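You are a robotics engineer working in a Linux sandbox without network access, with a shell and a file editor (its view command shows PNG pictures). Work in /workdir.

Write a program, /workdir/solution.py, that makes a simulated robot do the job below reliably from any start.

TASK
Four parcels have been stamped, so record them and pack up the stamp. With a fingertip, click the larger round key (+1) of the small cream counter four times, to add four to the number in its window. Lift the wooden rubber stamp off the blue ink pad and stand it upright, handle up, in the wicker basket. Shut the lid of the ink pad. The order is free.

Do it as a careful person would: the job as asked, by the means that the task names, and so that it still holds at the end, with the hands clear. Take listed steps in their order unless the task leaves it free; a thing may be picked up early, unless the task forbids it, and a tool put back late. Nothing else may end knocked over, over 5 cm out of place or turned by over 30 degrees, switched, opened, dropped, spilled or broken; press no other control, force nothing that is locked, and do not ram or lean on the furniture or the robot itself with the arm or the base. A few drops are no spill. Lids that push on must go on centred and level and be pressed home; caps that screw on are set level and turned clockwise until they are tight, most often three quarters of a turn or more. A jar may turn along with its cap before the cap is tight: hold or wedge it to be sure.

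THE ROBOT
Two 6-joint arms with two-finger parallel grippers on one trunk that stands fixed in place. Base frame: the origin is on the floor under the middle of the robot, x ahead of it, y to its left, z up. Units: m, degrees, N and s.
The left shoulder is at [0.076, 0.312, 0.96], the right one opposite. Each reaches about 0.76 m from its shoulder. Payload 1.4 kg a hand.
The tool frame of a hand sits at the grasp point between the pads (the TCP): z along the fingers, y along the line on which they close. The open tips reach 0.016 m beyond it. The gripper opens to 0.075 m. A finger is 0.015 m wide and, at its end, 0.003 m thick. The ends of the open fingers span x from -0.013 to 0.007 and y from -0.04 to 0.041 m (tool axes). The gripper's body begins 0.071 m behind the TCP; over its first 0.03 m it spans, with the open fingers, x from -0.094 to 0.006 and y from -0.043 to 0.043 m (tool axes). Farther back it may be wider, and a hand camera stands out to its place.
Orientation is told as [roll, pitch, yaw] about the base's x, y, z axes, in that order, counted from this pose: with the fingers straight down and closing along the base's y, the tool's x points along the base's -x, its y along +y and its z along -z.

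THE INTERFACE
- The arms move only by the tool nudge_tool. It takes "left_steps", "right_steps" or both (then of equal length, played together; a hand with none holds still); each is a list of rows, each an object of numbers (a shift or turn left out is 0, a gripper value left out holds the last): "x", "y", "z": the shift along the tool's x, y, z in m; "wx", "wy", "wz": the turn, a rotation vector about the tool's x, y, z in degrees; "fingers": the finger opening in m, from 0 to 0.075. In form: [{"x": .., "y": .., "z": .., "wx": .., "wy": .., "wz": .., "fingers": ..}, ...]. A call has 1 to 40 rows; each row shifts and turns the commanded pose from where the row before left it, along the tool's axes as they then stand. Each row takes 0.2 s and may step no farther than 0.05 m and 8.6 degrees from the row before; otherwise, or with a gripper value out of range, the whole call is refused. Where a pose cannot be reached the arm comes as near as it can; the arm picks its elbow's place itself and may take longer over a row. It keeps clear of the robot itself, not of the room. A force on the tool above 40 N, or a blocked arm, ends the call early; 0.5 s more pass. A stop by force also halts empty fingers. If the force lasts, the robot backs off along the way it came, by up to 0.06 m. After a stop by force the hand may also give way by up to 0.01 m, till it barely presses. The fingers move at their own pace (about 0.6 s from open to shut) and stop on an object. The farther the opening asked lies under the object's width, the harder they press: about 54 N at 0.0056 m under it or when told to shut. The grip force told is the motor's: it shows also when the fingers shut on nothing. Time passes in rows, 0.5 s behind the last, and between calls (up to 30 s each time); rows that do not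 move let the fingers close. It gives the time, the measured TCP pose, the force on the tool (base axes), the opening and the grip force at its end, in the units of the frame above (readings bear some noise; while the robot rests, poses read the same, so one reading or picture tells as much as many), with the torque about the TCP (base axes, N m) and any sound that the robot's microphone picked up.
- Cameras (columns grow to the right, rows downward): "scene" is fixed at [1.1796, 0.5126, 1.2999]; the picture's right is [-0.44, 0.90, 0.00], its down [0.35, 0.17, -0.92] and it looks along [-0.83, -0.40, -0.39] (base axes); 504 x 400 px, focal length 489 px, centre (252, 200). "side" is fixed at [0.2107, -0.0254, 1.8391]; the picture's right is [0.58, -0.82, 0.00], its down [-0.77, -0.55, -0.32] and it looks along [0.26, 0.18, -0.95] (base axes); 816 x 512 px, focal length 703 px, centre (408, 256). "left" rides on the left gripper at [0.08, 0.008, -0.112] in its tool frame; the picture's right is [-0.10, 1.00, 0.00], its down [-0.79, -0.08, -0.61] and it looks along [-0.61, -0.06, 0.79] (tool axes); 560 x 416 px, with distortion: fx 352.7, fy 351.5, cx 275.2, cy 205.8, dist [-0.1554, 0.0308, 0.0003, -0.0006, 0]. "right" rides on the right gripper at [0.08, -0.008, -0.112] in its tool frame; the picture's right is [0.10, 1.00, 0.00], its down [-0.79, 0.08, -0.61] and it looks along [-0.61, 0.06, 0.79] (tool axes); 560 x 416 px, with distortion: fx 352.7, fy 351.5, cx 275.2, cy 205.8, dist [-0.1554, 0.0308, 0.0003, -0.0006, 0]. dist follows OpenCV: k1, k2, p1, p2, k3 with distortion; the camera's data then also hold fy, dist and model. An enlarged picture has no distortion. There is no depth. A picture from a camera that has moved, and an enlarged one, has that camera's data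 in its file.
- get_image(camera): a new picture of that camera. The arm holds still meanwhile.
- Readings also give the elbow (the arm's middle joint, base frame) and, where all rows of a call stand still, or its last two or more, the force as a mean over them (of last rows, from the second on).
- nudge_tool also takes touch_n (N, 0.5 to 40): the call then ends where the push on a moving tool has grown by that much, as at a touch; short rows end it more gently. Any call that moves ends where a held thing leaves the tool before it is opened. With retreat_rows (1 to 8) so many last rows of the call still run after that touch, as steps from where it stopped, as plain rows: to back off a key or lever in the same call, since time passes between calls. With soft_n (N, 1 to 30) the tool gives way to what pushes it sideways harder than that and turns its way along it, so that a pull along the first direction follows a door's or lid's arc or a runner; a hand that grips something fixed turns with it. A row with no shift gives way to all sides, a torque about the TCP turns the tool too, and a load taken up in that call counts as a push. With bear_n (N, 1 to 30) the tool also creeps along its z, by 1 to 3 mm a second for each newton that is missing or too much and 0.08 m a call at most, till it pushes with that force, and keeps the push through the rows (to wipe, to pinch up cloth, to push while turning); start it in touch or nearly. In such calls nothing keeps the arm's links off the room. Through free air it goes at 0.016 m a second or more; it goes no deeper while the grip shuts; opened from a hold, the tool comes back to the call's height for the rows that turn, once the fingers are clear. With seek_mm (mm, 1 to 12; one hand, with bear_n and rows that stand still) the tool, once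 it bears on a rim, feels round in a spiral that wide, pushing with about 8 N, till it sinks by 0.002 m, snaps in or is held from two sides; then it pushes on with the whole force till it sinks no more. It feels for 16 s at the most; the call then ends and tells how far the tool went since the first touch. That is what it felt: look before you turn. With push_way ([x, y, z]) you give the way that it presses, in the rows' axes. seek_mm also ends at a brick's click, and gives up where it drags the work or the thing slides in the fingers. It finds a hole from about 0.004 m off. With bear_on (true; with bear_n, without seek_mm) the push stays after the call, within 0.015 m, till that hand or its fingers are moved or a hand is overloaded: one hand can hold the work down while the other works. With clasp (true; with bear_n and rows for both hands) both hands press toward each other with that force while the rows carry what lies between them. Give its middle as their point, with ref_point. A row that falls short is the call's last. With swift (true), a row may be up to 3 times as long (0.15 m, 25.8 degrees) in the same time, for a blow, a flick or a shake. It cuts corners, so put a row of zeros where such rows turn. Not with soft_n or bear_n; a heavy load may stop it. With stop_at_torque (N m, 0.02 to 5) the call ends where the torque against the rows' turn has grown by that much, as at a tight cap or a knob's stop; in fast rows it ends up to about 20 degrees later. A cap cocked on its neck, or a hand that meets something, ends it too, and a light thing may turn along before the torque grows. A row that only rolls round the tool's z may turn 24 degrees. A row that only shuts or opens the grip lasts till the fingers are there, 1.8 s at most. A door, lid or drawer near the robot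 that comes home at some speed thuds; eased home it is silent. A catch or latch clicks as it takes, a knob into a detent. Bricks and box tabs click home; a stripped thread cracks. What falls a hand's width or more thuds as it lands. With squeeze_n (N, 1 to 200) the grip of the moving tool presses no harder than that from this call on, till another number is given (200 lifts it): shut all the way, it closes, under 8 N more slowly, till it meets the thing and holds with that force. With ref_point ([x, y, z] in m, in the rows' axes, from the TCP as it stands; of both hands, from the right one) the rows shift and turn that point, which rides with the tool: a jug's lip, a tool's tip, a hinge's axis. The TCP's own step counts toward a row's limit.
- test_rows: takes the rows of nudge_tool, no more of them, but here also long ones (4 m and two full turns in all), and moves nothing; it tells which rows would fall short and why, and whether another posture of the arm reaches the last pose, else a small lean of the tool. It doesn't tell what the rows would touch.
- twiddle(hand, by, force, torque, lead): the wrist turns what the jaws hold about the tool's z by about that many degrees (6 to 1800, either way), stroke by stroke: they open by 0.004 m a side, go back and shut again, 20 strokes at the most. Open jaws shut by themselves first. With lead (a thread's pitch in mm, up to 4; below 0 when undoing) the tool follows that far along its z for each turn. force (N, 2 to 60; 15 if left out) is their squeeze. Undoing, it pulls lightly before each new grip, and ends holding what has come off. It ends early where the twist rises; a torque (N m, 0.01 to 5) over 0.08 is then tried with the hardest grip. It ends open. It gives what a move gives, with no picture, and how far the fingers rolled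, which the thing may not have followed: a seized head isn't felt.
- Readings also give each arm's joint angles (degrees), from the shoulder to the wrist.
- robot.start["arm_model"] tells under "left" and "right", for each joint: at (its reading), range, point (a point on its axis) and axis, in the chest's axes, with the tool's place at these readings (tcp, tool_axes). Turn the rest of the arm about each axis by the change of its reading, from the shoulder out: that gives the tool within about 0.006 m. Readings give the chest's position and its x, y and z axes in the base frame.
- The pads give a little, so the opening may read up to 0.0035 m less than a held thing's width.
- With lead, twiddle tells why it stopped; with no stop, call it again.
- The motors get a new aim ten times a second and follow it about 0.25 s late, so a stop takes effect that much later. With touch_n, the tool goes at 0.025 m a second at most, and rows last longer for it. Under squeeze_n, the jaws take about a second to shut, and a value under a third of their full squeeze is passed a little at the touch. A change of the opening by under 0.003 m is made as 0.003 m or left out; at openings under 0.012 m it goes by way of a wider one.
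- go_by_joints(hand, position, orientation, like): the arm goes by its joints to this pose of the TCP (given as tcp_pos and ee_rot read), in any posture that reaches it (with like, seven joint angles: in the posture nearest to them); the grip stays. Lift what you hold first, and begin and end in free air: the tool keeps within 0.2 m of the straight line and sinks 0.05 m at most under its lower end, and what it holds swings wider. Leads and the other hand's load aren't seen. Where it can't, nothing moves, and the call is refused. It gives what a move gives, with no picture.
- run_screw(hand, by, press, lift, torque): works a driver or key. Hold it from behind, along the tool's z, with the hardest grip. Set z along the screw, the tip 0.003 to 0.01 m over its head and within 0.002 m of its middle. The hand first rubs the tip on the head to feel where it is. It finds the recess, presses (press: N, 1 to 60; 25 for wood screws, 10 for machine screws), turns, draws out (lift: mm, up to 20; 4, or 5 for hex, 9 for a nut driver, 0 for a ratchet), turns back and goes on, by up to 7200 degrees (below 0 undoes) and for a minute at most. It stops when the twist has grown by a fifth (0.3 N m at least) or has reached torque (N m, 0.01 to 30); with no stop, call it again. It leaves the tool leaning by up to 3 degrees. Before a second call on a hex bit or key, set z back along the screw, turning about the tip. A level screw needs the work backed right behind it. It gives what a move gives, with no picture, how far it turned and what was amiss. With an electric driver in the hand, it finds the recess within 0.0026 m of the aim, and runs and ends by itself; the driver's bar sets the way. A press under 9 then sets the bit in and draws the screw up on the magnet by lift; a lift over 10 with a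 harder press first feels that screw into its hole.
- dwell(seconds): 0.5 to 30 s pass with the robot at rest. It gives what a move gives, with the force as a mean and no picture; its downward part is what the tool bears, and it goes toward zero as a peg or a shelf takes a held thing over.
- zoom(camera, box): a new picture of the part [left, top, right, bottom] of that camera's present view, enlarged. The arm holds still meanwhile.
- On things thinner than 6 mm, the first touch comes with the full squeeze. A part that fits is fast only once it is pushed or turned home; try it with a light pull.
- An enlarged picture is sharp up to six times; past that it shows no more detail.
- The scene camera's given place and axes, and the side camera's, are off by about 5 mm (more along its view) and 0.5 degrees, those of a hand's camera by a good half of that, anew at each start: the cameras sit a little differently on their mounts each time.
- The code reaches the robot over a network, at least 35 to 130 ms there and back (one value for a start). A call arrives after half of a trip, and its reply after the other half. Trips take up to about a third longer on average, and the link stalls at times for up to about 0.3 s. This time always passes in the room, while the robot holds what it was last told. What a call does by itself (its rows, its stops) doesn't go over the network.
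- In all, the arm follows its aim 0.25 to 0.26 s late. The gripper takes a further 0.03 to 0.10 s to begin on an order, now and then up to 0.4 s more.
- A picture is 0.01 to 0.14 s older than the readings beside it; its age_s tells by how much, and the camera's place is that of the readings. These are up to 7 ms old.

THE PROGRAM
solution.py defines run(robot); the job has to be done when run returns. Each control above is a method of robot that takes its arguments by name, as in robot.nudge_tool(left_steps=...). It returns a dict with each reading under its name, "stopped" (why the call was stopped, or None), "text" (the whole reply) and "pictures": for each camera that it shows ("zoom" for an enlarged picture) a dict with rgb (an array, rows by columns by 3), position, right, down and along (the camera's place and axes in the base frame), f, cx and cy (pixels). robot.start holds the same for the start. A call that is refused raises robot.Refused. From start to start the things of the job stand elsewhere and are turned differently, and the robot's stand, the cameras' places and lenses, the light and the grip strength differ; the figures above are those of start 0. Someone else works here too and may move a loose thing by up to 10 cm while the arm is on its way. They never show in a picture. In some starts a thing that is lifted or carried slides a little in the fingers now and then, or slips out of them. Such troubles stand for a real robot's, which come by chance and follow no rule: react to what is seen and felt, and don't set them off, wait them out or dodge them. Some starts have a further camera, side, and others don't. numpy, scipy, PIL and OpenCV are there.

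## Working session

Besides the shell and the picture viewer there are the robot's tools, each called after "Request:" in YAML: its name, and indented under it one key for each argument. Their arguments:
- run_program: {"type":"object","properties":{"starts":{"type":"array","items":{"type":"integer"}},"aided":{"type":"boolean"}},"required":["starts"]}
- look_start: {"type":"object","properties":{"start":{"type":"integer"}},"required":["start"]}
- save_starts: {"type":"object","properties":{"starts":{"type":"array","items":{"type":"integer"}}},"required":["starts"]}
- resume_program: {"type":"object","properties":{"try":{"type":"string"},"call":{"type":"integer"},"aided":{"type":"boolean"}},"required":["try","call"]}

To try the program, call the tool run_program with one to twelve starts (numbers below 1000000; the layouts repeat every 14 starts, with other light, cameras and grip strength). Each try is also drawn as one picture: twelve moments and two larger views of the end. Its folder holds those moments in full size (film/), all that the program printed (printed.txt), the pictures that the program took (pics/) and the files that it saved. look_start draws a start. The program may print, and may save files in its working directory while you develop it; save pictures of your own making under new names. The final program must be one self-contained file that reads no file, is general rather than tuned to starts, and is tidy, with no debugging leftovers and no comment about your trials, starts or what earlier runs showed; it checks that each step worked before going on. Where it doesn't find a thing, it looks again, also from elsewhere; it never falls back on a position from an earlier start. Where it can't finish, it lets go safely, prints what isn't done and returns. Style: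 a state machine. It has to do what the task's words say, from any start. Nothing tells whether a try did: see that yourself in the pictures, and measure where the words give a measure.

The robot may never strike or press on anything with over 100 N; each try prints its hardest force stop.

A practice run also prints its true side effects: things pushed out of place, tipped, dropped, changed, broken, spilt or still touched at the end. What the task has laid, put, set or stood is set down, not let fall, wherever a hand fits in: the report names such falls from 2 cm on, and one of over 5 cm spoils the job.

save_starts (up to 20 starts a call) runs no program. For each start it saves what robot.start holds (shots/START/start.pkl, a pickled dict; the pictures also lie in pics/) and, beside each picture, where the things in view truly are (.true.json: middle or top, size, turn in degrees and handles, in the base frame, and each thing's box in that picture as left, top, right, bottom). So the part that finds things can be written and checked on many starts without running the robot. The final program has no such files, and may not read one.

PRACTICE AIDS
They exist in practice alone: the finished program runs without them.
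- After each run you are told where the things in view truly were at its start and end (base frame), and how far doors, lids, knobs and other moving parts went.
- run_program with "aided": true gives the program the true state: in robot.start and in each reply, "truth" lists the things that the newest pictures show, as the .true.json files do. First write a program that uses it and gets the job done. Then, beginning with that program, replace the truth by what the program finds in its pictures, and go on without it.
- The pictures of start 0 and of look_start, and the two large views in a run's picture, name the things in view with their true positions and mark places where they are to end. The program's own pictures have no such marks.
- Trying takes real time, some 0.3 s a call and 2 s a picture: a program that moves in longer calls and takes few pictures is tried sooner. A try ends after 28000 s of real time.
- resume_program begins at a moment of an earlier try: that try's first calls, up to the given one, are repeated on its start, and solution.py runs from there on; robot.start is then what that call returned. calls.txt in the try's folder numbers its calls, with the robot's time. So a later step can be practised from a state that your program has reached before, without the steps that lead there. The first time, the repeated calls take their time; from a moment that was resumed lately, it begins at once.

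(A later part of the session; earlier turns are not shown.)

```bash
cd /workdir; cat src/c_room.py src/d_view.py
```

```text
# ---------------------------------------------------------------- the things' shapes
# Each thing's frame has its origin in the middle of its underside.
# A shape is a list of convex parts, each an array of corner points.

COUNTER_HALF = np.array([0.040, 0.028, 0.010])       # x points from the keys to the window
KEY, KEY_RADIUS = np.array([-0.018, 0.008, 0.021]), 0.0104
ZERO_KEY, ZERO_KEY_RADIUS = np.array([-0.024, -0.0157, 0.021]), 0.0056
WINDOW = np.array([0.024, 0.0, 0.019])
PAD_HALF = np.array([0.035, 0.055, 0.006])           # x points to the hinge
HINGE = np.array([0.036, 0.0, 0.009])
LID_LENGTH, LID_THICK, LID_OPEN = 0.071, 0.0098, 105.0
BLOCK_HALF = np.array([0.016, 0.031, 0.010])         # the stamp's foot
KNOB, KNOB_RADIUS = np.array([0.0, 0.0, 0.061]), 0.016  # the widest part of its handle
BASKET_HEIGHT, BASKET_FLOOR = 0.100, 0.008
BASKET_FOOT, BASKET_RIM = np.array([0.093, 0.063]), np.array([0.110, 0.080])
BASKET_CORNER, BASKET_WALL = 0.035, 0.014

TIP = np.array([0.002, 0.0, 0.016])                  # where the shut fingers touch things
GRIP = np.array([-0.005, 0.0, -0.005])               # where the fingers hold the knob
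WRIST = np.array([0.0, 0.0, -0.075])                 # the point about which the readings' error turns the tool


def ring(radius, height, middle=(0.0, 0.0), count=24):
    angles = np.arange(count) * 2 * np.pi / count
    return np.column_stack([middle[0] + radius * np.cos(angles), middle[1] + radius * np.sin(angles),
                            np.full(count, height)])


def revolved(*profile, middle=(0.0, 0.0)):
    return np.vstack([ring(radius, height, middle) for radius, height in profile])


def rounded_box(middle, half, radius):
    ways = unit(grid((0, 1), (0, 1), (0, 1))[1:])
    corners = grid((-1, 1), (-1, 1), (-1, 1))
    return (middle + corners[:, None] * (np.asarray(half) - radius + radius * ways)).reshape(-1, 3)


def oblong(half, radius, height):
    return np.vstack([ring(radius, height, corner * (half - radius)) for corner in grid((-1, 1), (-1, 1))])


def placed(pose, parts):
    return [pose.out(part) for part in parts]


def lid_frame(angle):
    """The lid's frame on the pad: x from the hinge to the free edge, z out through its inside."""
    return Pose(HINGE, turn("y", angle - 180))


COUNTER_SHAPE = [rounded_box([0, 0, 0.009], COUNTER_HALF, 0.0068)] + [
    revolved((radius, 0.019), (radius, key[2]), middle=key) for key, radius in ((KEY, KEY_RADIUS), (ZERO_KEY, ZERO_KEY_RADIUS))]
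TRAY_SHAPE = [rounded_box([0, 0, 0.0047], [0.0335, 0.0548, 0.0047], 0.0025)]
LID_SHAPE = [rounded_box([0.0358, 0, -0.005], [0.0349, 0.0545, 0.0048], 0.0028)]
STAMP_SHAPE = [rounded_box([0, 0, 0.0105], [0.016, 0.0313, 0.0083], 0.004),
               revolved((0.0075, 0.018), (0.0081, 0.046)),
               revolved((0.0083, 0.040), (0.0162, 0.0587), (0.0152, 0.0706), (0.0062, 0.0788))]
STAMP_COVER = [rounded_box(UP * BLOCK_HALF, BLOCK_HALF + 0.004, 0.001), revolved((0.012, 0.02), (0.02, 0.055), (0.02, 0.082))]
BASKET_SHAPE = [np.vstack([oblong(BASKET_FOOT, 0.023, 0.002), oblong(BASKET_RIM - 0.0015, 0.034, 0.093),
                           oblong(BASKET_RIM - 0.0065, 0.029, 0.098)])]


def pad_shape(lid):
    frame, ends = lid_frame(lid), (-0.052, 0.052)
    joint = np.vstack([grid([0.033], ends, (0.002, 0.009)), frame.out(grid([0.002], ends, (-0.001, -0.009)))])
    return TRAY_SHAPE + placed(frame, LID_SHAPE) + [joint]


def finger_shapes(gap, sections=2):
    """The two fingers from their tips back, through so many cross-sections."""
    cuts = [grid((-0.0069, 0.0045), (0, 0.0025), [0.016]), grid((-0.0295, 0.0052), (0, 0.0073), [-0.014]),
            grid((-0.07, 0.007), (0, 0.034), [-0.06])]
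    return [(np.vstack(cuts[:sections]) + [0, gap / 2, 0]) * [1, side, 1] for side in (-1, 1)]


def hand_shape(gap):
    return finger_shapes(gap, 3) + [grid((-0.09, 0.007), (-0.06, 0.06), (-0.058, -0.085))]


def box_distance(points, middle, half):
    beyond = np.abs(points - middle) - half
    return np.linalg.norm(np.maximum(beyond, 0), axis=-1) + np.minimum(beyond.max(axis=-1), 0)


def basket_distance(points):
    """Distance to the basket's wall from points in its frame."""
    share = np.clip(points[..., 2:] / BASKET_HEIGHT, 0, 1)
    half = BASKET_FOOT + share * (BASKET_RIM - BASKET_FOOT) - BASKET_CORNER
    aside = box_distance(points[..., :2], 0, half) - BASKET_CORNER + BASKET_WALL / 2
    return np.hypot(aside, np.maximum(points[..., 2] - BASKET_HEIGHT + BASKET_WALL / 2, 0)) - BASKET_WALL / 2


def hand_balls(gap):
    """Balls (x, y, z, radius in the tool frame) that cover the fingers, the gripper and its camera."""
    finger = [(-0.002, 0.002, 0.011, 0.005), (-0.004, 0.003, -0.003, 0.008), (-0.008, 0.006, -0.022, 0.012),
              (-0.012, 0.010, -0.043, 0.017), (-0.012, 0.014, -0.062, 0.019), (-0.05, 0.010, -0.058, 0.018)]
    balls = [(x, side * (gap / 2 + y), z, r) for x, y, z, r in finger for side in (-1, 1)]
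    balls += [(x, y, -0.088, 0.024) for x in (-0.016, -0.072) for y in (-0.024, 0.024)]
    return np.array(balls + [(-0.044, 0, -0.14, 0.036), (0.025, 0, -0.121, 0.01), (0.05, 0, -0.121, 0.01),
                             (0.087, 0, -0.121, 0.022)])


STAMP_BALLS = grid((-0.009, 0.009), (-0.024, 0, 0.024), [0.008], [0.008])


@dataclass
class Room:
    """Where the things are believed to stand."""
    counter: Pose = None
    pad: Pose = None
    lid: float = LID_OPEN
    stamp: Pose = None
    basket: Pose = None

    def distance(self, points, but=()):
        """Distance from the points to the nearest thing, leaving out those named."""
        shapes = {
            "counter": lambda: box_distance(self.counter.into(points), UP * COUNTER_HALF, COUNTER_HALF),
            "pad": lambda: box_distance(self.pad.into(points), UP * PAD_HALF, PAD_HALF),
            "lid": lambda: box_distance((self.pad @ lid_frame(self.lid)).into(points),
                                        [LID_LENGTH / 2, 0, -LID_THICK / 2], [LID_LENGTH / 2, PAD_HALF[1], LID_THICK / 2]),
            "stamp": lambda: np.minimum(box_distance(self.stamp.into(points), UP * BLOCK_HALF, BLOCK_HALF),
                                        box_distance(self.stamp.into(points), UP * 0.04, UP * 0.023) - KNOB_RADIUS),
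            "basket": lambda: basket_distance(self.basket.into(points)),
        }
        nearest = np.full(points.shape[:-1], np.inf) if "table" in but else points[..., 2] - TABLE
        for name, shape in shapes.items():
            if name not in but and getattr(self, "pad" if name == "lid" else name) is not None:
                nearest = np.minimum(nearest, shape())
        return nearest

    def clearance(self, poses, balls, but=()):
        """For each pose, how far the balls that ride with it stay from the things."""
        points = np.array([pose.out(balls[:, :3]) for pose in poses])
        return (self.distance(points, but) - balls[:, 3]).min(axis=1)


# ---------------------------------------------------------------- pictures

@dataclass
class View:
    """A picture with its camera, the arm that carries the camera, if any, and the shapes that hide part of it."""
    rgb: np.ndarray
    camera: Pose
    focal: np.ndarray
    centre: np.ndarray
    bend: np.ndarray
    arm: Arm = None
    hiders: list = ()

    @staticmethod
    def of(picture):
        return View(picture["rgb"].astype(np.float32), camera_of(picture),
                    np.array([picture["f"], picture.get("fy", picture["f"])]),
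                    np.array([picture["cx"], picture["cy"]]) - 0.5, np.array(picture.get("dist", np.zeros(5)), float))

    @property
    def size(self):
        return np.array(self.rgb.shape[1::-1])

    def riding(self, arm, hold=None):
        """This view as it is taken by the arm where it stands, with its hand and what that holds in the way."""
        hiders = hand_shape(arm.gap) + ([] if hold is None else placed(hold, STAMP_COVER))
        return replace(self, camera=arm.pose @ arm.mount, arm=arm, hiders=placed(arm.pose, hiders))

    def project(self, points):
        local = self.camera.into(points)
        flat = local[..., :2] / np.maximum(local[..., 2:], 0.01)
        square = np.minimum((flat ** 2).sum(axis=-1, keepdims=True), 2.0)
        return self.centre + self.focal * flat * (1 + self.bend[0] * square + self.bend[1] * square ** 2)

    def scale(self, point):
        """Pixels per metre at the point's distance."""
        return self.focal[0] / max(self.camera.into(point)[2], 0.05)

    def shows(self, pixels, margin=0.0):
        return ((pixels >= margin) & (pixels <= self.size - 1 - margin)).all(axis=-1)


def sample(image, pixels):
    """The image's values at a two-dimensional array of pixels."""
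    return cv2.remap(image, pixels.astype(np.float32), None, cv2.INTER_LINEAR, borderMode=cv2.BORDER_REPLICATE)


def blur(image, sigma):
    return cv2.GaussianBlur(image, (0, 0), max(sigma, 0.3))


def ramp(values, low, high):
    return np.clip((values - low) / (high - low), 0, 1)


def darkness(view):
    return -np.log(view.rgb.max(axis=2) + 40)


def paleness(view):
    """High on the cream counter, middling on wood and low on the counter's keys."""
    return np.log(blur(view.rgb[..., 2], 0.6) + 20)


def blueness(view, low, high):
    red, green, blue = cv2.split(blur(view.rgb, 0.7) + 8)
    return ramp(np.log(blue / np.maximum(red, green)), low, high)


def disc(radius):
    return cv2.getStructuringElement(cv2.MORPH_ELLIPSE, (2 * int(radius) + 3,) * 2)


def wicker(view, scale):
    """High where tan ridges and dark gaps alternate, at so many pixels per metre."""
    light = blur(np.log(view.rgb[..., 1] + 20), 0.0004 * scale)
    sigma = max(1.2, 0.003 * scale)
    rough = np.minimum(*(blur(cv2.morphologyEx(light, hat, disc(0.004 * scale)), sigma)
                         for hat in (cv2.MORPH_BLACKHAT, cv2.MORPH_TOPHAT)))
    red, green, blue = cv2.split(np.log(blur(view.rgb, sigma) + 10))
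    tan = ramp(red - blue, 0.15, 0.35) * ramp((red - green) / np.maximum(red - blue, 0.05), 0.7, 0.55)
    sharpness = float(np.clip(np.percentile(rough * tan, 98) / 0.36, 0.4, 1.1))
    return cv2.morphologyEx(ramp(rough / sharpness, 0.03, 0.1) * tan, cv2.MORPH_CLOSE, disc(0.005 * scale))


def colours(view):
    """Brightness and two colour ratios, for edges whose two sides may be of any kind."""
    red, green, blue = cv2.split(np.log(blur(view.rgb, 0.7) + 25))
    return np.dstack([1.5 * green, 2 * (red - blue), 3 * (red - green)])


# ---------------------------------------------------------------- fitting outlines

def hull(view, part):
    """The indices of the part's corners that form its outline, and their pixels."""
    pixels = view.project(part).astype(np.float32)
    order = cv2.convexHull(pixels, returnPoints=False)[:, 0]
    return order, pixels[order]


def within(outline, pixels, margin=0.0):
    """Which pixels lie inside the convex outline grown by the margin."""
    along = unit(np.roll(outline, -1, axis=0) - outline)
    return ((((pixels[:, None] - outline) * along[:, ::-1]) @ [1, -1]) < margin).all(axis=1)


def mask_of(view, parts, grow=0):
    mask = np.zeros(view.rgb.shape[:2], np.uint8)
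    for part in parts:
        cv2.fillConvexPoly(mask, np.clip(hull(view, part)[1] * 8, -1e5, 1e5).astype(np.int32), 1, shift=3)
    return cv2.dilate(mask, np.ones((2 * grow + 1,) * 2, np.uint8)) > 0


def outline_points(view, parts, merged, spacing):
    """Points along the visible outline: weights on the stacked corners, outward normals and part numbers."""
    hulls = [hull(view, part) for part in parts]
    corners = np.vstack(parts)
    firsts = np.cumsum([0] + [len(part) for part in parts])
    weights, normals, numbers = [], [], []
    for number, (order, outline) in enumerate(hulls):
        sides = np.roll(outline, -1, axis=0) - outline
        ends = np.cumsum(np.append(0, np.linalg.norm(sides, axis=1)))
        at = np.interp(np.arange(0.5, ends[-1], max(spacing, ends[-1] / 400)), ends, np.arange(len(ends)))
        side = np.minimum(at.astype(int), len(order) - 1)
        mix = np.zeros((len(at), len(corners)))
        mix[np.arange(len(at)), firsts[number] + order[side]] = 1 - (at - side)
        mix[np.arange(len(at)), firsts[number] + np.roll(order, -1)[side]] += at - side
        pixels = view.project(mix @ corners)
        seen = view.shows(pixels, 3)
        for other, (_, cover) in enumerate(hulls):
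            if merged and other != number:
                seen &= ~within(cover, pixels, 1.0 if other < number else -0.5)
        for hider in view.hiders:
            seen &= ~within(hull(view, hider)[1], pixels, 5.0)
        weights.append(mix[seen])
        normals.append((unit(sides[side])[:, ::-1] * [1, -1])[seen])
        numbers.append(np.full(seen.sum(), number))
    return np.vstack(weights), np.vstack(normals), np.concatenate(numbers)


@dataclass
class Edges:
    """Matches outlines to a map of a picture that is higher inside them than outside."""
    view: View
    image: np.ndarray
    strong: float                # the step that counts as a full edge
    senses: tuple = None         # per part, for parts painted inside each other
    grain: float = 1.0           # how wide the map's edges are, in pixels

    def steps(self, pixels, across):
        """How strong the edge is at pixels[point, place]."""
        return (sample(self.image, pixels - across[:, None]) - sample(self.image, pixels + across[:, None])) / self.strong

    def outline(self, shape, x, spread, spacing):
        """Pixels along the outline of shape(x), a grain's step across it at each, and how the parameters move them."""
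        parts = shape(x)
        weights, normals, numbers = outline_points(self.view, parts, self.senses is None, spacing)
        normals = self.grain * normals * (1 if self.senses is None else np.array(self.senses)[numbers, None])
        pixels = self.view.project(weights @ np.vstack(parts))
        moves = [self.view.project(weights @ np.vstack(shape(x + way))) - pixels for way in np.diag(spread) / 100]
        return pixels, normals, 100 * np.stack(moves, axis=1)

    def search(self, shape, spread):
        """The parameters, out of many drawn from the spread, that lay the outline best on edges."""
        pixels, normals, moves = self.outline(shape, 0 * spread, spread, 6.0)
        if len(pixels) < 8:
            return 0 * spread
        random = np.random.default_rng(0)
        best, wander = np.zeros((40, len(spread))), np.linalg.norm(moves, axis=(1, 2)).mean() / self.grain
        for share in (1.0, 0.4, 0.2, 0.1, 0.05):
            tries = np.vstack([best, np.repeat(best, 40, axis=0) + share * random.normal(size=(1600, len(spread)))])
            steps = self.steps(pixels[:, None] + tries @ moves, max(1.5, share * wander / 6) * normals)
            best = tries[np.argsort(0.004 * (tries ** 2).sum(axis=1) - np.clip(steps, -0.3, 1).mean(axis=0))[:40]]
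        return best[0] * spread

    def fit(self, shape, spread):
        """Fit the parameters of shape(parameters), which are expected within about the spread from zero.

        Gives the parameters and the share of the outline that then lies on edges.
        """
        spread = np.asarray(spread, float)
        x = self.search(shape, spread)
        for reach in (7, 5, 4, 3):
            pixels, normals, moves = self.outline(shape, x, spread, 4.0)
            if len(pixels) < 12:
                return x, 0.0
            places = np.arange(-reach, reach + 0.1, 0.5)
            steps = self.steps(pixels[:, None] + places[:, None] * normals[:, None], 1.5 * normals)
            steps = ndimage.gaussian_filter1d(steps, 1.5, axis=1, mode="nearest")
            best = (np.tanh(steps / 3) * (1 - 0.5 * (places / reach) ** 2)).argmax(axis=1)
            peaks = steps[np.arange(len(best)), best]
            near = (np.maximum(steps - 0.6 * peaks[:, None], 0) + 1e-9) * (np.abs(places - places[best, None]) <= 2.5)
            gaps, strengths = near @ places / near.sum(axis=1), np.clip(peaks, 0, 1)
            slopes = (moves * normals[:, None]).sum(axis=2) / self.grain ** 2
            change = np.zeros(len(x))
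            for tolerance in np.maximum(reach * np.array([0.7, 0.4, 0.25, 0.2]), 0.8):
                trust = 0.2 * strengths ** 2 / (1 + ((gaps - slopes @ change) / tolerance) ** 2) ** 2 / tolerance ** 2
                change = np.linalg.solve(slopes.T @ (slopes * trust[:, None]) + np.eye(len(x)),
                                         slopes.T @ (trust * gaps) - x / spread)
            x = x + change * spread
        return x, np.mean(strengths * (np.abs(gaps - slopes @ change) < 1.6))


class SmoothEdges(Edges):
    """Matches the outline of a smooth thing before any background."""

    def steps(self, pixels, across):
        outside, inside, deeper = (sample(self.image, pixels - k * across[:, None]) for k in (-1, 1, 2.5))
        return (np.linalg.norm(inside - outside, axis=2) - np.linalg.norm(inside - deeper, axis=2)) / self.strong
```

```bash
cd /workdir; cat src/e_find.py src/f_read.py
```

```text
# ---------------------------------------------------------------- finding the things

REACHABLE = np.array([[0.25, -0.75], [0.80, 0.50]])  # the corners of the part of the table that is searched
WIDE = np.array([-0.07, 0.0, 0.225])                 # where a place lies in the tool frame for a wide look


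def probes(*groups):
    """Rows of x, y, z and the value that a thing's map is expected to have there."""
    return np.vstack([np.column_stack([points, np.full(len(points), value)]) for points, value in groups])


def frame_points(half, heights, count):
    """Points round an upright rectangle."""
    points = grid(np.linspace(-half[0], half[0], count), np.linspace(-half[1], half[1], count), heights)
    return points[np.isclose(np.abs(points[:, :2]), half).any(axis=1)]


def scan(view, image, marks, step):
    """Poses on the table at which the image correlates best with a thing's probes."""
    rim = int(np.linalg.norm(marks[:, :2], axis=1).max() / step) + 1
    xs, ys = (np.arange(low - rim * step, high + rim * step, step) for low, high in REACHABLE.T)
    free = (~mask_of(view, view.hiders, 3)).astype(np.float32)
    levels = {}
    for height in set(marks[:, 2]):
        pixels = view.project(np.dstack([*np.meshgrid(xs, ys, indexing="ij"), np.full((len(xs), len(ys)), TABLE + height)]))
        seen = sample(free, pixels) * view.shows(pixels)
        levels[height] = np.stack([seen, seen * sample(image, pixels), seen * sample(image, pixels) ** 2])
    yaws = np.arange(0, 360, 15)
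    rows, columns = len(xs) - 2 * rim, len(ys) - 2 * rim
    scores = np.zeros((len(yaws), rows, columns), np.float32)
    for score, yaw in zip(scores, yaws):
        cells = np.round(marks[:, :3] @ turn("z", yaw)[:2].T / step).astype(int) + rim
        sums = {value: np.zeros((3, rows, columns), np.float32) for value in set(marks[:, 3])}
        for (i, j), (height, value) in zip(cells, marks[:, 2:]):
            sums[value] += levels[height][:, i:i + rows, j:j + columns]
        (count, total, squares), (due, product, _) = sum(sums.values()), sum(v * s for v, s in sums.items())
        count = count + 1e-3
        variance = np.maximum(squares - total ** 2 / count, 0) + 0.03 * len(marks)
        score[:] = (product - due * total / count) / np.sqrt(variance * marks[:, 3].var() * len(marks))
    peaks = np.argwhere((scores == ndimage.maximum_filter(scores, (3, 7, 7), mode="wrap")) & (scores > 0.25))
    peaks = sorted(peaks, key=lambda peak: -scores[tuple(peak)])[:4]
    return [Pose.flat(xs[i + rim], ys[j + rim], yaws[k]) for k, i, j in peaks]


@dataclass
class Sighting:
    """A thing as fitted to one picture, and the motion that takes it to where the camera's pose made it seem."""
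    pose: Pose
    support: float
    error: Pose
    lid: float


def best_of(sightings, enough):
    return max((seen for seen in sightings if seen.support > enough), key=lambda seen: seen.support, default=None)


class Finder:
    """Finds one thing that rests on a level surface in one picture."""
    step = 0.01                # of the scan
    middle = 0.02 * UP
    viewpoint = 0.11 * UP      # where the middle lies in the tool frame for a close look
    enough = 0.55              # the share of its outline that has to lie on edges
    sure = 0.78                # the share that ends a search
    height_spread, lean_spread, lid_spread = 0.004, 3.0, ()

    def __init__(self, view, room):
        self.view, self.room = view, room

    def fit(self, guess, shift=0.012, twist=5.0, lid=None, play=1.0):
        """Fit the thing's place and turn together with the camera's height and lean."""
        arm, middle = self.view.arm, guess.out(self.middle)
        pivot, lean = (arm.pose.out(WRIST), self.lean_spread) if arm else (self.view.camera.p, 0.4)

        def sighting(x, support=0.0):
            error = varied(ORIGIN, [0, 0, *x[3:6], 0], pivot)
            eye, aim = error.into([self.view.camera.p, middle + [x[0], x[1], 0]])
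            move = eye + (aim - eye) * (middle - eye)[2] / (aim - eye)[2] - middle
            return Sighting(varied(guess, [*move, 0, 0, x[2]], middle), support, error,
                            (self.room.lid if lid is None else lid) + sum(x[6:]))

        def shape(x):
            seen = sighting(x)
            return placed(seen.error @ seen.pose, self.shape(seen.lid))

        return sighting(*self.edges.fit(shape, [shift, shift, twist, play * self.height_spread, lean, lean, *self.lid_spread]))

    def anywhere(self):
        return [self.fit(pose, 1.5 * self.step, 9.0) for pose in scan(self.view, self.marks(), self.probes(), self.step)]

    def near(self, guess):
        """The fit near the guess, and one that allows for more play in the arm if that is clearly better."""
        tight, loose = self.fit(guess), self.fit(guess, play=3.0)
        return [loose if loose.support > tight.support + 0.05 else tight]

    def find(self, guess=None):
        """The thing near the guess or, failing that, anywhere in the picture; None if it does not show."""
        found = [] if guess is None else self.near(guess)
        if not best_of(found, self.sure):
            found += self.anywhere()
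        return best_of(found, self.enough)


class CounterFinder(Finder):
    step = 0.004

    def __init__(self, view, room):
        super().__init__(view, room)
        self.edges = Edges(view, paleness(view), 0.25, senses=(1, -1, -1))

    def shape(self, lid):
        return COUNTER_SHAPE

    def marks(self):
        red, green, blue = cv2.split(np.log(blur(self.view.rgb, 0.6) + 20))
        wood = (red - blue > 0.25) & (red - green > 0.05) & (red > np.median(red))
        level = np.median(blue[wood]) if wood.any() else np.median(blue)
        return ramp(blue - level, -0.05, 0.3) * ramp(red - blue, -0.15, -0.05)

    def probes(self):
        return probes(
            (np.vstack([ring(0.006, 0.02, KEY, 8), ring(0.002, 0.02, ZERO_KEY, 3)]), 0.0),
            (grid([WINDOW[0]], np.linspace(-0.01, 0.01, 5), [0.02]), 0.0),
            (np.vstack([grid((-0.001, 0.004, 0.009), np.linspace(-0.02, 0.02, 5), [0.02]), ring(0.015, 0.02, KEY, 8),
                        grid((0.018, 0.026, 0.034), (-0.022, 0.022), [0.02])]), 1.0),
            (frame_points(COUNTER_HALF[:2] + 0.009, [0.02], 6), 0.0))


class PadFinder(Finder):
    step, middle, viewpoint = 0.008, 0.03 * UP, 0.14 * UP
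    sure = 0.85
    lid_spread = (4.0,)

    def __init__(self, view, room):
        super().__init__(view, room)
        self.edges = Edges(view, blueness(view, -0.5, 0.45), 0.3)
        self.blue = blueness(view, 0.05, 0.35)

    def shape(self, lid):
        return pad_shape(lid)

    def fit(self, *guess, **spreads):
        """Blue that is left over where the lid can swing speaks against a fit."""
        seen = super().fit(*guess, **spreads)
        pose = seen.error @ seen.pose
        covered = mask_of(self.view, placed(pose, pad_shape(seen.lid)), 3)
        swept = mask_of(self.view, [pose.out(np.vstack(sum(map(pad_shape, np.linspace(0, LID_OPEN, 4)), [])))])
        return replace(seen, support=seen.support - 2 * self.blue[swept & ~covered].sum() / max(covered.sum(), 1))

    def near(self, guess):
        found = super().near(guess)
        if found[0].support < self.sure:
            found += [self.fit(guess, lid=lid, play=2.0) for lid in np.linspace(0, LID_OPEN, 11)]
        return found

    def marks(self):
        return self.blue

    def probes(self):
        lid, across = lid_frame(self.room.lid), np.linspace(-0.047, 0.047, 5)
        return probes(
            (grid((-0.027, 0, 0.027), (-0.047, -0.035, 0.035, 0.047), [0.008]), 1.0),
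            (lid.out(grid((0.02, 0.04, 0.062), across, [-0.005])), 1.0),
            (frame_points(PAD_HALF[:2] + 0.012, [0.008], 5), 0.0),
            (lid.out(np.vstack([grid((0.04, 0.062), (-0.067, 0.067), [-0.005]), grid([0.085], across, [-0.005])])), 0.0))


class BasketFinder(Finder):
    step, middle, viewpoint = 0.012, 0.06 * UP, WIDE
    enough, sure = 0.62, 0.85
    height_spread = 0.0015

    def __init__(self, view, room):
        super().__init__(view, room)
        if view.arm and view.arm.error is not ORIGIN:    # its outline shows the hand's lean less well than the others' did
            self.lean_spread = 1.5
        scale = view.scale(room.basket.p + 0.06 * UP if room.basket else np.append(REACHABLE.mean(axis=0), TABLE))
        self.edges = Edges(view, wicker(view, scale), 0.5, grain=max(1.3, 0.003 * scale))

    def shape(self, lid):
        return BASKET_SHAPE

    def marks(self):
        return self.edges.image

    def probes(self):
        return probes(
            (np.vstack([frame_points(BASKET_FOOT - 0.014, [0.01], 5), frame_points(BASKET_RIM - 0.018, [0.09], 6)]), 1.0),
            (np.vstack([frame_points(BASKET_FOOT + 0.02, [0.01], 5), frame_points(BASKET_RIM + 0.016, [0.09], 6)]), 0.0))


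class StampFinder(Finder):
    middle = 0.04 * UP
    enough = 0.6

    def __init__(self, view, room):
        super().__init__(view, room)
        self.edges = SmoothEdges(view, colours(view), 0.15)

    def shape(self, lid):
        return STAMP_SHAPE

    def anywhere(self):
        return [self.fit(self.room.pad @ Pose.flat(0, y, 0, 2 * PAD_HALF[2]), 0.01, 15.0) for y in (0, -0.025, 0.025)]

    def in_hand(self, hold):
        """How the stamp sits in the tool frame, fitted from how it sat before."""
        def moved(x):
            return varied(hold, [x[0], 0, *x[1:]], hold.out(KNOB))

        x, support = self.edges.fit(lambda x: placed(self.view.arm.pose @ moved(x), STAMP_SHAPE), [0.003, 0.003, 3, 6, 4])
        return moved(x) if support > self.enough else None


FINDERS = {"counter": CounterFinder, "pad": PadFinder, "basket": BasketFinder, "stamp": StampFinder}


def align_camera(view):
    """Find from the open fingertips where the hand's camera truly sits on its mount."""
    arm = view.arm
    stumps = np.array([(x, y, z) for x, z in ((0.001, -0.012), (-0.06, -0.05)) for y in (-0.07, 0.07)])
    edges = Edges(replace(view, camera=arm.given_mount, hiders=[stumps]), darkness(view), 0.35)
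    shift, support = edges.fit(lambda x: [part - arm.given_mount.R @ x for part in finger_shapes(OPEN)], [0.002, 0.002, 0.005])
    if support > max(arm.mount_support, 0.5):
        arm.mount, arm.mount_support = arm.given_mount.shifted(arm.given_mount.R @ shift), support


# ---------------------------------------------------------------- reading the counter

DIGIT_PITCH = 0.0096
DIGIT_FACES = """
..+###+.. ...+++... ..+###+.. ..+###+.. .....+++. .+++++++. ..++##+.. +++++++++ ..+###+.. ..+###+..
.+##+##+. .+####... .+##+##+. .###+##+. ....+##+. .###++++. .+##+##+. +#######+ .##+++##. .###+##+.
.##+..##. .#++##... +##...##+ +##...##+ ...+###+. .##...... .##+..++. ......##+ +##...##+ +##..+##.
+##...##+ .+..##... .++...##+ ......##+ ...#++#+. .##...... +##...... .....+#+. +##...##+ +#+...##+
+##...+#+ ....##... .....+##. .....+##. ..+#.+#+. .##++++.. +#+.+++.. .....##.. .+#+.+##. +#+...+#+
+##...+#+ ....##... .....##+. ...+##+.. .+#+.+#+. +######+. +######+. ....+#+.. ..#####.. +##+.+##+
+##...+#+ ....##... ...+##+.. ...++##+. .#+..+#+. .+++.+##+ +##+.+##+ ...+##... .+#+++#+. .+##+###+
+##...+#+ ....##... ..+##+... ......##+ +#+..+#+. ......+#+ +##...+#+ ...+#+... +##...+#+ ..+++++#+
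.##...##+ ....##... .+##+.... .+....+#+ ######### ......+#+ +##...+#+ ...##.... +#+...+#+ ......+#+
.##+..##. ....##... .##+..... +##...##+ +++++###+ +#+...##+ .##+..##+ ..+##.... +##...+#+ .++..+##.
.+##+##+. .+++##+++ +#######+ .##++###+ .....+#+. .###+###. .+##++##. ..+#+.... .##+++##+ .##++##+.
..+###+.. .+######+ +#######+ .++####+. .....+#+. .++###++. ..+###++. ..+#+.... .++####+. .++###+..
"""
DIGITS = [cv2.resize(np.float32([[".+#".index(mark) for mark in row.split()[digit]] for row in DIGIT_FACES.strip().splitlines()]),
                     (36, 48), interpolation=cv2.INTER_CUBIC) for digit in range(10)]


def read_digit(view, counter, place):
    """The digit so many places to the right of the window's middle, or None if it is not clear."""
    down, right = (np.mgrid[-32:32, -24:24] + 0.5) / 4000
    points = counter.out(WINDOW - np.dstack([down, right + place * DIGIT_PITCH, 0 * down]))
    ink = -sample(view.rgb.mean(axis=2), view.project(points))
    matches = np.array([cv2.matchTemplate(ink, face, cv2.TM_CCOEFF_NORMED).max() for face in DIGITS])
    second, best = np.sort(matches)[-2:]
    return int(matches.argmax()) if best > 0.8 and best - second > 0.03 else None


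def read_number(view, counter):
    digits = [read_digit(view, counter, place) for place in (-1, 0, 1)]
    return None if None in digits else 100 * digits[0] + 10 * digits[1] + digits[2]
```

```bash
cd /workdir; cat src/g_plan.py
```

```text
# ---------------------------------------------------------------- planning

GRIP_OPENING = 0.058
CARRY_HEIGHT = TABLE + 0.2       # of the tool, for the hanging stamp to clear the basket's rim
LID_UPRIGHT, LID_TIPPED = 78.0, 60.0


def line(start, goal, count=6):
    return [start.towards(goal, share) for share in np.linspace(0, 1, count)]


def backed(pose, distance):
    return pose.shifted(-distance * pose.R[:, 2])


def carried_balls(hold):
    return np.column_stack([hold.out(STAMP_BALLS[:, :3]), STAMP_BALLS[:, 3]])


def plan_set_down(arm, room, hold, spots):
    """The tool pose that stands the held stamp on the one of the spots with most room, and that room."""
    ahead = -hold.inverse().R[:, 0]
    natural = arm.heading(spots[0]) - np.degrees(np.arctan2(ahead[1], ahead[0]))
    choices = [(spot, twist) for spot in spots for twist in (0, -15, 15, -30, 30)]
    poses = [Pose(spot, turn("z", natural + twist)) @ hold.inverse() for spot, twist in choices]
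    space = np.min([room.clearance([pose.shifted(UP * rise) for pose in poses], balls, but)
                    for rise in (0, 0.03, 0.06)
                    for balls, but in ((hand_balls(GRIP_OPENING), ["stamp"]), (carried_balls(hold), ["stamp", "table"]))], axis=0)
    space[~arm.reaches(poses, 28.0)] = -1.0
    costs = [0.05 * np.linalg.norm(spot - spots[0]) + 1e-4 * abs(twist) for spot, twist in choices]
    best = np.argmax(np.minimum(space, 0.035) - costs)
    return poses[best], space[best]


def basket_spots(basket):
    return basket.out(grid((0, -0.015, 0.015, -0.03, 0.03), (0, -0.01, 0.01), [BASKET_FLOOR]))


def plan_grip(arm, room):
    """A pose with the fingers round the stamp's knob from which the stamp can be stood in the basket."""
    knob, choices = room.stamp.out(KNOB), []
    for tilt in range(15, 55, 5):
        twists = np.array([0, -8, 8, -16, 16, -25, 25, -35, 35, -45, 45])
        poses = [holding(leaning(tilt, arm.heading(knob) + twist), GRIP, knob) for twist in twists]
        space = room.clearance(poses, hand_balls(GRIP_OPENING), ["stamp"])
        space[~arm.reaches(poses, 30.0)] = -1.0
        best = np.argmax(np.minimum(space, 0.015) - 1e-4 * np.abs(twists))
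        _, space_there = plan_set_down(arm, room, poses[best].inverse() @ room.stamp, basket_spots(room.basket))
        choices.append((min(space[best], 0.8 * space_there, 0.012), -tilt, poses[best]))
        if choices[-1][0] >= 0.012:
            break
    space, _, pose = max(choices, key=lambda choice: choice[:2])
    if space < 0:
        raise Trouble("there is no way for the hand from the stamp to the basket")
    return pose


def lid_stroke(room, tilt, yaw, across):
    """Poses that bring the shut fingers down behind the lid and then move it, and the angle at which they leave it.

    An upright lid shoves the pad away when it is borne down upon, so it is only tipped forward, in a rising stroke.
    """
    R = leaning(tilt, yaw)

    def touching(angle, depth):
        lid = room.pad @ lid_frame(angle)
        if angle > 90 - tilt:
            return holding(R, TIP + [0.003, 0, -depth], lid.out([LID_LENGTH, across, -LID_THICK]))
        return holding(R, TIP, lid.out([LID_LENGTH - depth, across, -LID_THICK]))

    if room.lid > LID_UPRIGHT:
        end, depths, away = LID_TIPPED, (0.028, 0.012), room.pad.R[:, 0] / np.cos(np.radians(tilt))
    else:
        end, depths, away = 0.0, (0.018, 0.018), -(room.pad @ lid_frame(room.lid)).R[:, 2]
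    stroke = [touching(*contact) for contact in zip(np.linspace(room.lid, end, 8), np.linspace(*depths, 8))]
    behind = stroke[0].shifted(0.015 * away)
    return [backed(behind, 0.035).shifted(0.02 * UP), behind] + stroke, end


def plan_lid(arms, room):
    """The arm, and the tilt, yaw and place along the hinge for its stroke, that need the least lean of the fingers."""
    for tilt, arm, across, twist in itertools.product(range(15, 65, 5), arms, (0, -0.02, 0.02, -0.035, 0.035), (0, -15, 15)):
        way = tilt, arm.heading(room.pad.out(HINGE + [0, across, 0])) + twist, across
        path, _ = lid_stroke(room, *way)
        if room.clearance(path, hand_balls(0), ["pad", "lid"]).min() > 0.012 and arm.reaches(path[:3] + path[-1:], 33.0).all():
            return arm, way
    raise Trouble("there is no way for a hand round the lid")
```

```bash
cd /workdir; cat src/h_job.py
```

```text
# ---------------------------------------------------------------- the job

CLICKS = 4
LID_SHUT = 4.0                   # a lid that is fitted at less than this angle is shut
KEY_STEP = 0.0015                # quicker steps set the finger swinging, and the key counts twice
OVER_KEY = 0.085                 # from this high the camera sees the window past the fingers


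class State(Enum):
    SURVEY = auto()
    FIND_BASKET = auto()
    FIND_STAMP = auto()
    GRIP_STAMP = auto()
    CARRY_STAMP = auto()
    SET_STAMP = auto()
    CHECK_STAMP = auto()
    RETURN_STAMP = auto()
    CHECK_LID = auto()
    SHUT_LID = auto()
    FIND_COUNTER = auto()
    READ_COUNTER = auto()
    CLICK_KEY = auto()
    PARK = auto()
    DONE = auto()


class Job:
    """What is known of the room and the hands, and one method for each state, which gives the next state."""

    def __init__(self, robot):
        self.robot = robot
        self.arms = [Arm(robot, side) for side in ("left", "right")]
        self.lens = None                 # the last whole view of the hand at work
        self.room = Room()
        self.confirmed = set()           # the things that a hand's camera has seen
        self.hold = None                 # the stamp in the tool frame while it is held
        self.taken_at = None             # the tool's pose when it gripped the stamp
        self.first_number = None         # in the counter's window
        self.added = 0
        self.stamp_packed = self.lid_shut = False

    # ---- moving

    def nearest_arm(self, *places):
        return min(self.arms, key=lambda arm: max(np.linalg.norm((place - arm.points[0])[:2]) for place in places))

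    def use(self, arm):
        """Go on with this arm, unless the one at work holds the stamp."""
        if arm is not self.arm and self.hold is None:
            self.rest()
            self.arm = arm

    def rest(self):
        side = np.sign(self.arm.points[0, 1])
        self.travel(Pose(np.array([0.28, side * 0.38, TABLE + 0.25]), leaning(15, side * 15)))

    def travel(self, goal, fingers=None):
        """Take the hand to the goal through free air, over the things where they are in the way."""
        arm = self.arm
        balls = hand_balls(max(arm.gap, fingers or 0))
        balls = balls if self.hold is None else np.vstack([balls, carried_balls(self.hold)])
        needed = min(0.03, *self.room.clearance([arm.aim, goal], balls)) - 0.003
        path = arm.swing(arm.aim, goal)
        if self.room.clearance(path, balls).min() < needed:
            stops = [arm.aim, self.raised(arm.aim), self.raised(goal), goal]
            path = [pose for a, b in zip(stops, stops[1:]) for pose in arm.swing(a, b)]
        arm.follow(path, fingers=fingers)

    def raised(self, pose):
        return pose if pose.p[2] >= CARRY_HEIGHT else self.arm.moved_to(pose, np.append(pose.p[:2], CARRY_HEIGHT))

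    # ---- looking

    def glance(self, pictures):
        """Note where the fixed cameras show the things that no hand has seen."""
        views = [View.of(pictures[camera]) for camera in ("scene", "side") if camera in pictures]
        for name in ("counter", "pad", "basket"):
            if name not in self.confirmed:
                seen = best_of([seen for view in views for seen in FINDERS[name](view, self.room).anywhere()], 0.45)
                if seen:
                    setattr(self.room, name, seen.pose)

    def look(self, box=None):
        """A picture from the hand at work, or an enlarged part of it."""
        arm = self.arm
        if box is None:
            picture = self.robot.get_image(camera=arm.side)["pictures"][arm.side]
        else:
            picture = self.robot.zoom(camera=arm.side, box=box)["pictures"]["zoom"]
        arm.pose = camera_of(picture) @ arm.given_mount.inverse() @ arm.error
        view = View.of(picture).riding(arm, self.hold)
        if box is None:
            self.lens = view
            if arm.gap > OPEN - 0.001 and arm.mount_support < 0.85:
                align_camera(view)
        return view.riding(arm, self.hold)

    def look_closer(self, point, radius):
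        """An enlarged picture of what lies within the radius of the point."""
        view = self.lens.riding(self.arm)
        half = np.minimum(radius * view.scale(point) / view.size[1], 0.5) * view.size
        middle = np.clip(view.project(point), half, view.size - half)
        return self.look([int(edge) for edge in (*(middle - half), *(middle + half))])

    def note(self, name, seen):
        """Take over a hand's sighting of a thing, and what it shows of the hand's own pose."""
        if seen:
            setattr(self.room, name, seen.pose)
            self.room.lid = seen.lid
            self.confirmed.add(name)
            if name != "basket":
                self.arm.correct(seen.error.inverse() @ self.arm.pose)
        return seen is not None

    def finder(self, name, view):
        return FINDERS[name](view.riding(self.arm, self.hold), self.room)

    def measure(self, name, view):
        """Find the thing in the view, near its last place or else anywhere."""
        return self.note(name, self.finder(name, view).find(getattr(self.room, name)))

    def remeasure(self, name, view, enough):
        """Fit the thing once more; it has to be where it was."""
        before = getattr(self.room, name)
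        if not self.note(name, best_of(self.finder(name, view).near(before), enough)):
            raise Trouble(f"the {name} is not where it was")
        if np.linalg.norm(getattr(self.room, name).p - before.p) > 0.025:
            raise Trouble(f"the {name} has moved")

    def middle(self, name):
        return getattr(self.room, name).out(FINDERS[name].middle)

    def face(self, place, viewpoint):
        """A view with the place at this point of the tool frame, or farther up the picture to see past a held stamp."""
        unaligned = self.hold is None and self.arm.mount_support < 0.7
        self.travel(self.arm.pointing(viewpoint if self.hold is None else viewpoint * UP, place), OPEN if unaligned else None)
        return self.look()

    def inspect(self, name):
        """Look at the thing from close by until it is where the look was aimed. Gives that view, or None."""
        for _ in range(3):
            aimed = self.middle(name)
            view = self.face(aimed, FINDERS[name].viewpoint)
            if not self.measure(name, view):
                break
            if np.linalg.norm(self.middle(name) - aimed) < 0.03:
                return view
        return None

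    def likely_places(self, name):
        """Where the thing was, where the fixed cameras show it now, and then all along the table."""
        places = grid((0.42, 0.56), np.arange(-0.55, 0.4, 0.18), [TABLE + 0.04])
        if getattr(self.room, name):
            yield self.middle(name)
        self.rest()
        self.confirmed.discard(name)
        self.glance({camera: self.robot.get_image(camera=camera)["pictures"][camera]
                     for camera in ("scene", "side") if camera in self.robot.start["pictures"]})
        if getattr(self.room, name):
            yield self.middle(name)
            places = sorted(places, key=lambda place: np.linalg.norm(place - self.middle(name)))
        yield from places

    def examine(self, name, *others):
        """Measure the thing with the hand that is nearest to it and to the others, searching for it if need be."""
        def nearest_arm(place):
            return self.nearest_arm(place, *(self.middle(other) for other in others if getattr(self.room, other)))

        def inspected():
            self.use(nearest_arm(self.middle(name)))
            return self.inspect(name)

        view = inspected() if name in self.confirmed else None
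        places = self.likely_places(name)
        while view is None:
            place = next(places, None)
            if place is None:
                raise Trouble(f"the {name} is nowhere to be seen")
            self.use(nearest_arm(place))
            if self.arm.reaches([holding(leaning(45, self.arm.heading(place)), WIDE * UP, place)], 35.0)[0]:
                view = inspected() if self.measure(name, self.face(place, WIDE)) else None
        return view

    # ---- the stamp

    def survey(self):
        self.glance(self.robot.start["pictures"])
        for self.arm in self.arms:
            self.rest()
        return State.FIND_BASKET

    def find_basket(self):
        self.examine("pad", "basket")
        self.examine("basket", "pad")
        return State.FIND_STAMP

    def find_stamp(self):
        if not self.measure("stamp", self.examine("pad", "basket")):
            raise Trouble("the stamp is not on the pad")
        return State.GRIP_STAMP

    def grip_stamp(self):
        arm, room = self.arm, self.room
        grip = plan_grip(arm, room)
        self.travel(arm.moved_to(grip, backed(grip, 0.05).p), GRIP_OPENING)
        for _ in range(4):
            self.remeasure("stamp", self.look(), 0.5)
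            grip = holding(grip.R, GRIP, room.stamp.out(KNOB))
            if np.linalg.norm(arm.pose.out(GRIP) - room.stamp.out(KNOB)) < 0.003:
                break
            arm.settle(grip, step=0.012)
        arm.set_fingers(0.0, squeeze_n=30)
        if abs(arm.gap - 2 * KNOB_RADIUS) > 0.006:
            raise Trouble("the fingers have not shut on the stamp's knob")
        self.taken_at, self.hold, room.stamp = arm.pose, arm.pose.inverse() @ room.stamp, None
        back = -unit(grip.p - arm.points[0]) * [1, 1, 0]
        arm.follow([arm.moved_to(grip, grip.p + 0.012 * back + 0.04 * UP), self.raised(grip.shifted(0.04 * back))], step=0.015)
        return State.CARRY_STAMP

    def check_hold(self, view):
        """Measure how the stamp sits in the fingers."""
        if self.arm.gap < KNOB_RADIUS / 2:
            raise Trouble("the stamp has slipped out")
        self.hold = StampFinder(view.riding(self.arm), self.room).in_hand(self.hold) or self.hold

    def plan_in_basket(self):
        pose, space = plan_set_down(self.arm, self.room, self.hold, basket_spots(self.room.basket))
        if space < 0:
            raise Trouble("there is no room for the hand in the basket")
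        return pose

    def carry_stamp(self):
        self.check_hold(self.examine("basket"))
        self.travel(self.raised(self.plan_in_basket()))
        view = self.look()
        self.check_hold(view)
        self.remeasure("basket", view, 0.55)
        return State.SET_STAMP

    def set_stamp(self):
        arm = self.arm
        down = self.plan_in_basket()
        arm.follow([self.raised(down), arm.moved_to(down, down.p + 0.07 * UP)], step=0.02)
        arm.settle(down.shifted(0.02 * UP), within=0.003)
        self.check_hold(self.look())
        self.put_down(self.plan_in_basket())
        return State.CHECK_STAMP

    def put_down(self, down):
        """Lower the stamp until it stands, let go of it and draw the hand back."""
        arm = self.arm
        arm.follow(arm.ahead([down.shifted(0.004 * UP)]), step=0.004)
        arm.bear_down(0.004)
        arm.set_fingers(GRIP_OPENING)
        stamp, self.hold = down @ self.hold, None
        self.room.stamp = Pose.flat(*stamp.p[:2], stamp.yaw, stamp.p[2])
        clear = arm.moved_to(down, backed(down, 0.035).p + 0.005 * UP)
        arm.follow([clear, self.raised(clear)], step=0.02)

    def check_stamp(self):
        self.remeasure("stamp", self.face(self.middle("stamp"), 0.12 * UP), 0.5)
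        self.stamp_packed = True
        return State.CHECK_LID

    def return_stamp(self):
        """Stand the stamp where it was taken from, as it cannot be packed."""
        if self.hold is not None:
            self.travel(self.taken_at.shifted(0.04 * UP))
            self.put_down(self.taken_at)
        return State.CHECK_LID

    # ---- the lid

    def check_lid(self):
        room = self.room
        self.examine("pad")
        self.lid_shut = room.lid < LID_SHUT
        blocked = room.stamp is not None and box_distance(room.pad.into(room.stamp.p), 0, PAD_HALF) < 0.02
        return State.FIND_COUNTER if self.lid_shut or blocked else State.SHUT_LID

    def shut_lid(self):
        room = self.room
        arm, way = plan_lid(sorted(self.arms, key=lambda arm: arm is not self.arm), room)
        if arm is not self.arm:
            self.use(arm)
            if not self.inspect("pad"):
                raise Trouble("the pad has moved")
            arm, way = plan_lid([arm], room)
        arm.set_fingers(0.0, squeeze_n=20)
        self.travel(lid_stroke(room, *way)[0][0])
        self.remeasure("pad", self.look(), 0.7)
        (above, behind, *stroke), end = lid_stroke(room, *way)
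        arm.settle(above, within=0.004)
        arm.settle(behind, within=0.003, step=0.012)
        arm.follow(arm.ahead(stroke), step=0.005)
        room.lid = end
        if end < LID_SHUT:
            arm.bear_down(0.012)
        arm.go(arm.moved_to(stroke[-1], stroke[-1].p + 0.05 * UP))
        return State.CHECK_LID

    # ---- the counter

    def over_key(self, height):
        """The pose with the fingertip so high over the key."""
        key = self.room.counter.out(KEY)
        return holding(self.arm.pointing(TIP, key + OVER_KEY * UP, 13, 25.0).R, TIP, key + height * UP)

    def look_at_counter(self):
        view = self.look_closer(self.middle("counter"), 0.055)
        self.remeasure("counter", view, 0.7)
        return view.riding(self.arm)

    def find_counter(self):
        self.examine("counter")
        self.arm.set_fingers(0.0, squeeze_n=20)
        self.travel(self.over_key(OVER_KEY))
        return State.READ_COUNTER

    def read_counter(self):
        """The window tells how much has been added; while it cannot be read, the clicks that were heard do."""
        for _ in range(3):
            number = read_number(self.look_at_counter(), self.room.counter)
            if number is not None:
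                if self.first_number is None:
                    self.first_number = number - self.added
                self.added = (number - self.first_number) % 1000
                break
            self.arm.go(self.arm.moved_to(self.arm.aim, self.arm.aim.p + 0.015 * UP))
        return State.CLICK_KEY if self.added < CLICKS else State.PARK

    def click_key(self):
        """Ease the key down until it clicks and a little farther, then leave it in one quick lift."""
        arm = self.arm
        for _ in range(4):
            arm.settle(self.over_key(0.018), within=0.002, step=0.015)
            self.look_at_counter()
            if np.linalg.norm((arm.pose.out(TIP) - self.room.counter.out(KEY))[:2]) < 0.003:
                break
        else:
            raise Trouble("the fingertip does not come to rest over the key")
        arm.follow(arm.ahead([self.over_key(0.004)]), step=KEY_STEP)
        for _ in range(10):
            if "click" in arm.heard:
                break
            arm.go(arm.aim.shifted(-KEY_STEP * UP))
        self.added += "click" in arm.heard
        deeper = [arm.aim.shifted(-steps * KEY_STEP * UP) for steps in (1, 2, 2)]
        arm.follow(deeper + [deeper[-1].shifted(0.048 * UP), self.over_key(OVER_KEY)], step=0.049)
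        return State.READ_COUNTER

    def park(self):
        self.rest()
        return State.DONE

    # ---- getting out of trouble

    def back_off(self):
        """Draw the hand back from whatever it was at; it keeps the stamp only if it holds it well."""
        arm = self.arm
        if self.hold is not None and arm.gap < KNOB_RADIUS / 2:
            self.hold = None
        if self.hold is None and 0.005 < arm.gap < GRIP_OPENING - 0.002:
            arm.set_fingers(GRIP_OPENING)
        if arm.pose.p[2] < CARRY_HEIGHT - 0.01:
            clear = arm.aim if self.hold is not None else arm.moved_to(arm.aim, backed(arm.aim, 0.03).p)
            arm.follow([clear, self.raised(clear)], step=0.02)

    def report(self):
        missing = [text for text, done in (
            ("the stamp does not stand in the basket", self.stamp_packed),
            ("the lid of the ink pad is not shut", self.lid_shut),
            (f"{self.added} instead of {CLICKS} have been added to the counter", self.added == CLICKS)) if not done]
        print("Not done: " + "; ".join(missing) + "." if missing else "Done.")


# For each state: how often it may be entered, where to go on after a trouble in it, and where once its turns are used up.
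RULES = {
    State.SURVEY: (2, State.SURVEY, State.FIND_BASKET),
    State.FIND_BASKET: (2, State.FIND_BASKET, State.FIND_COUNTER),
    State.FIND_STAMP: (6, State.FIND_STAMP, State.CHECK_LID),
    State.GRIP_STAMP: (6, State.FIND_STAMP, State.CHECK_LID),
    State.CARRY_STAMP: (8, State.CARRY_STAMP, State.RETURN_STAMP),
    State.SET_STAMP: (5, State.CARRY_STAMP, State.RETURN_STAMP),
    State.CHECK_STAMP: (6, State.FIND_STAMP, State.CHECK_LID),
    State.RETURN_STAMP: (3, State.RETURN_STAMP, State.DONE),
    State.CHECK_LID: (9, State.CHECK_LID, State.FIND_COUNTER),
    State.SHUT_LID: (7, State.CHECK_LID, State.FIND_COUNTER),
    State.FIND_COUNTER: (6, State.FIND_COUNTER, State.PARK),
    State.READ_COUNTER: (20, State.FIND_COUNTER, State.PARK),
    State.CLICK_KEY: (12, State.FIND_COUNTER, State.PARK),
    State.PARK: (3, State.PARK, State.DONE),
}


def run(robot):
    job, state = Job(robot), State.SURVEY
    entered = dict.fromkeys(State, 0)
    mishaps = (Trouble, robot.Refused, np.linalg.LinAlgError)
    while state is not State.DONE:
        turns, after_trouble, given_up = RULES[state]
        entered[state] += 1
        if entered[state] > turns:
            state = given_up
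            continue
        try:
            state = getattr(job, state.name.lower())()
        except mishaps as mishap:
            print(f"{state.name}: {mishap}")
            with contextlib.suppress(*mishaps):
                job.back_off()
            state = State.FIND_STAMP if after_trouble is State.CARRY_STAMP and job.hold is None else after_trouble
    job.report()
```

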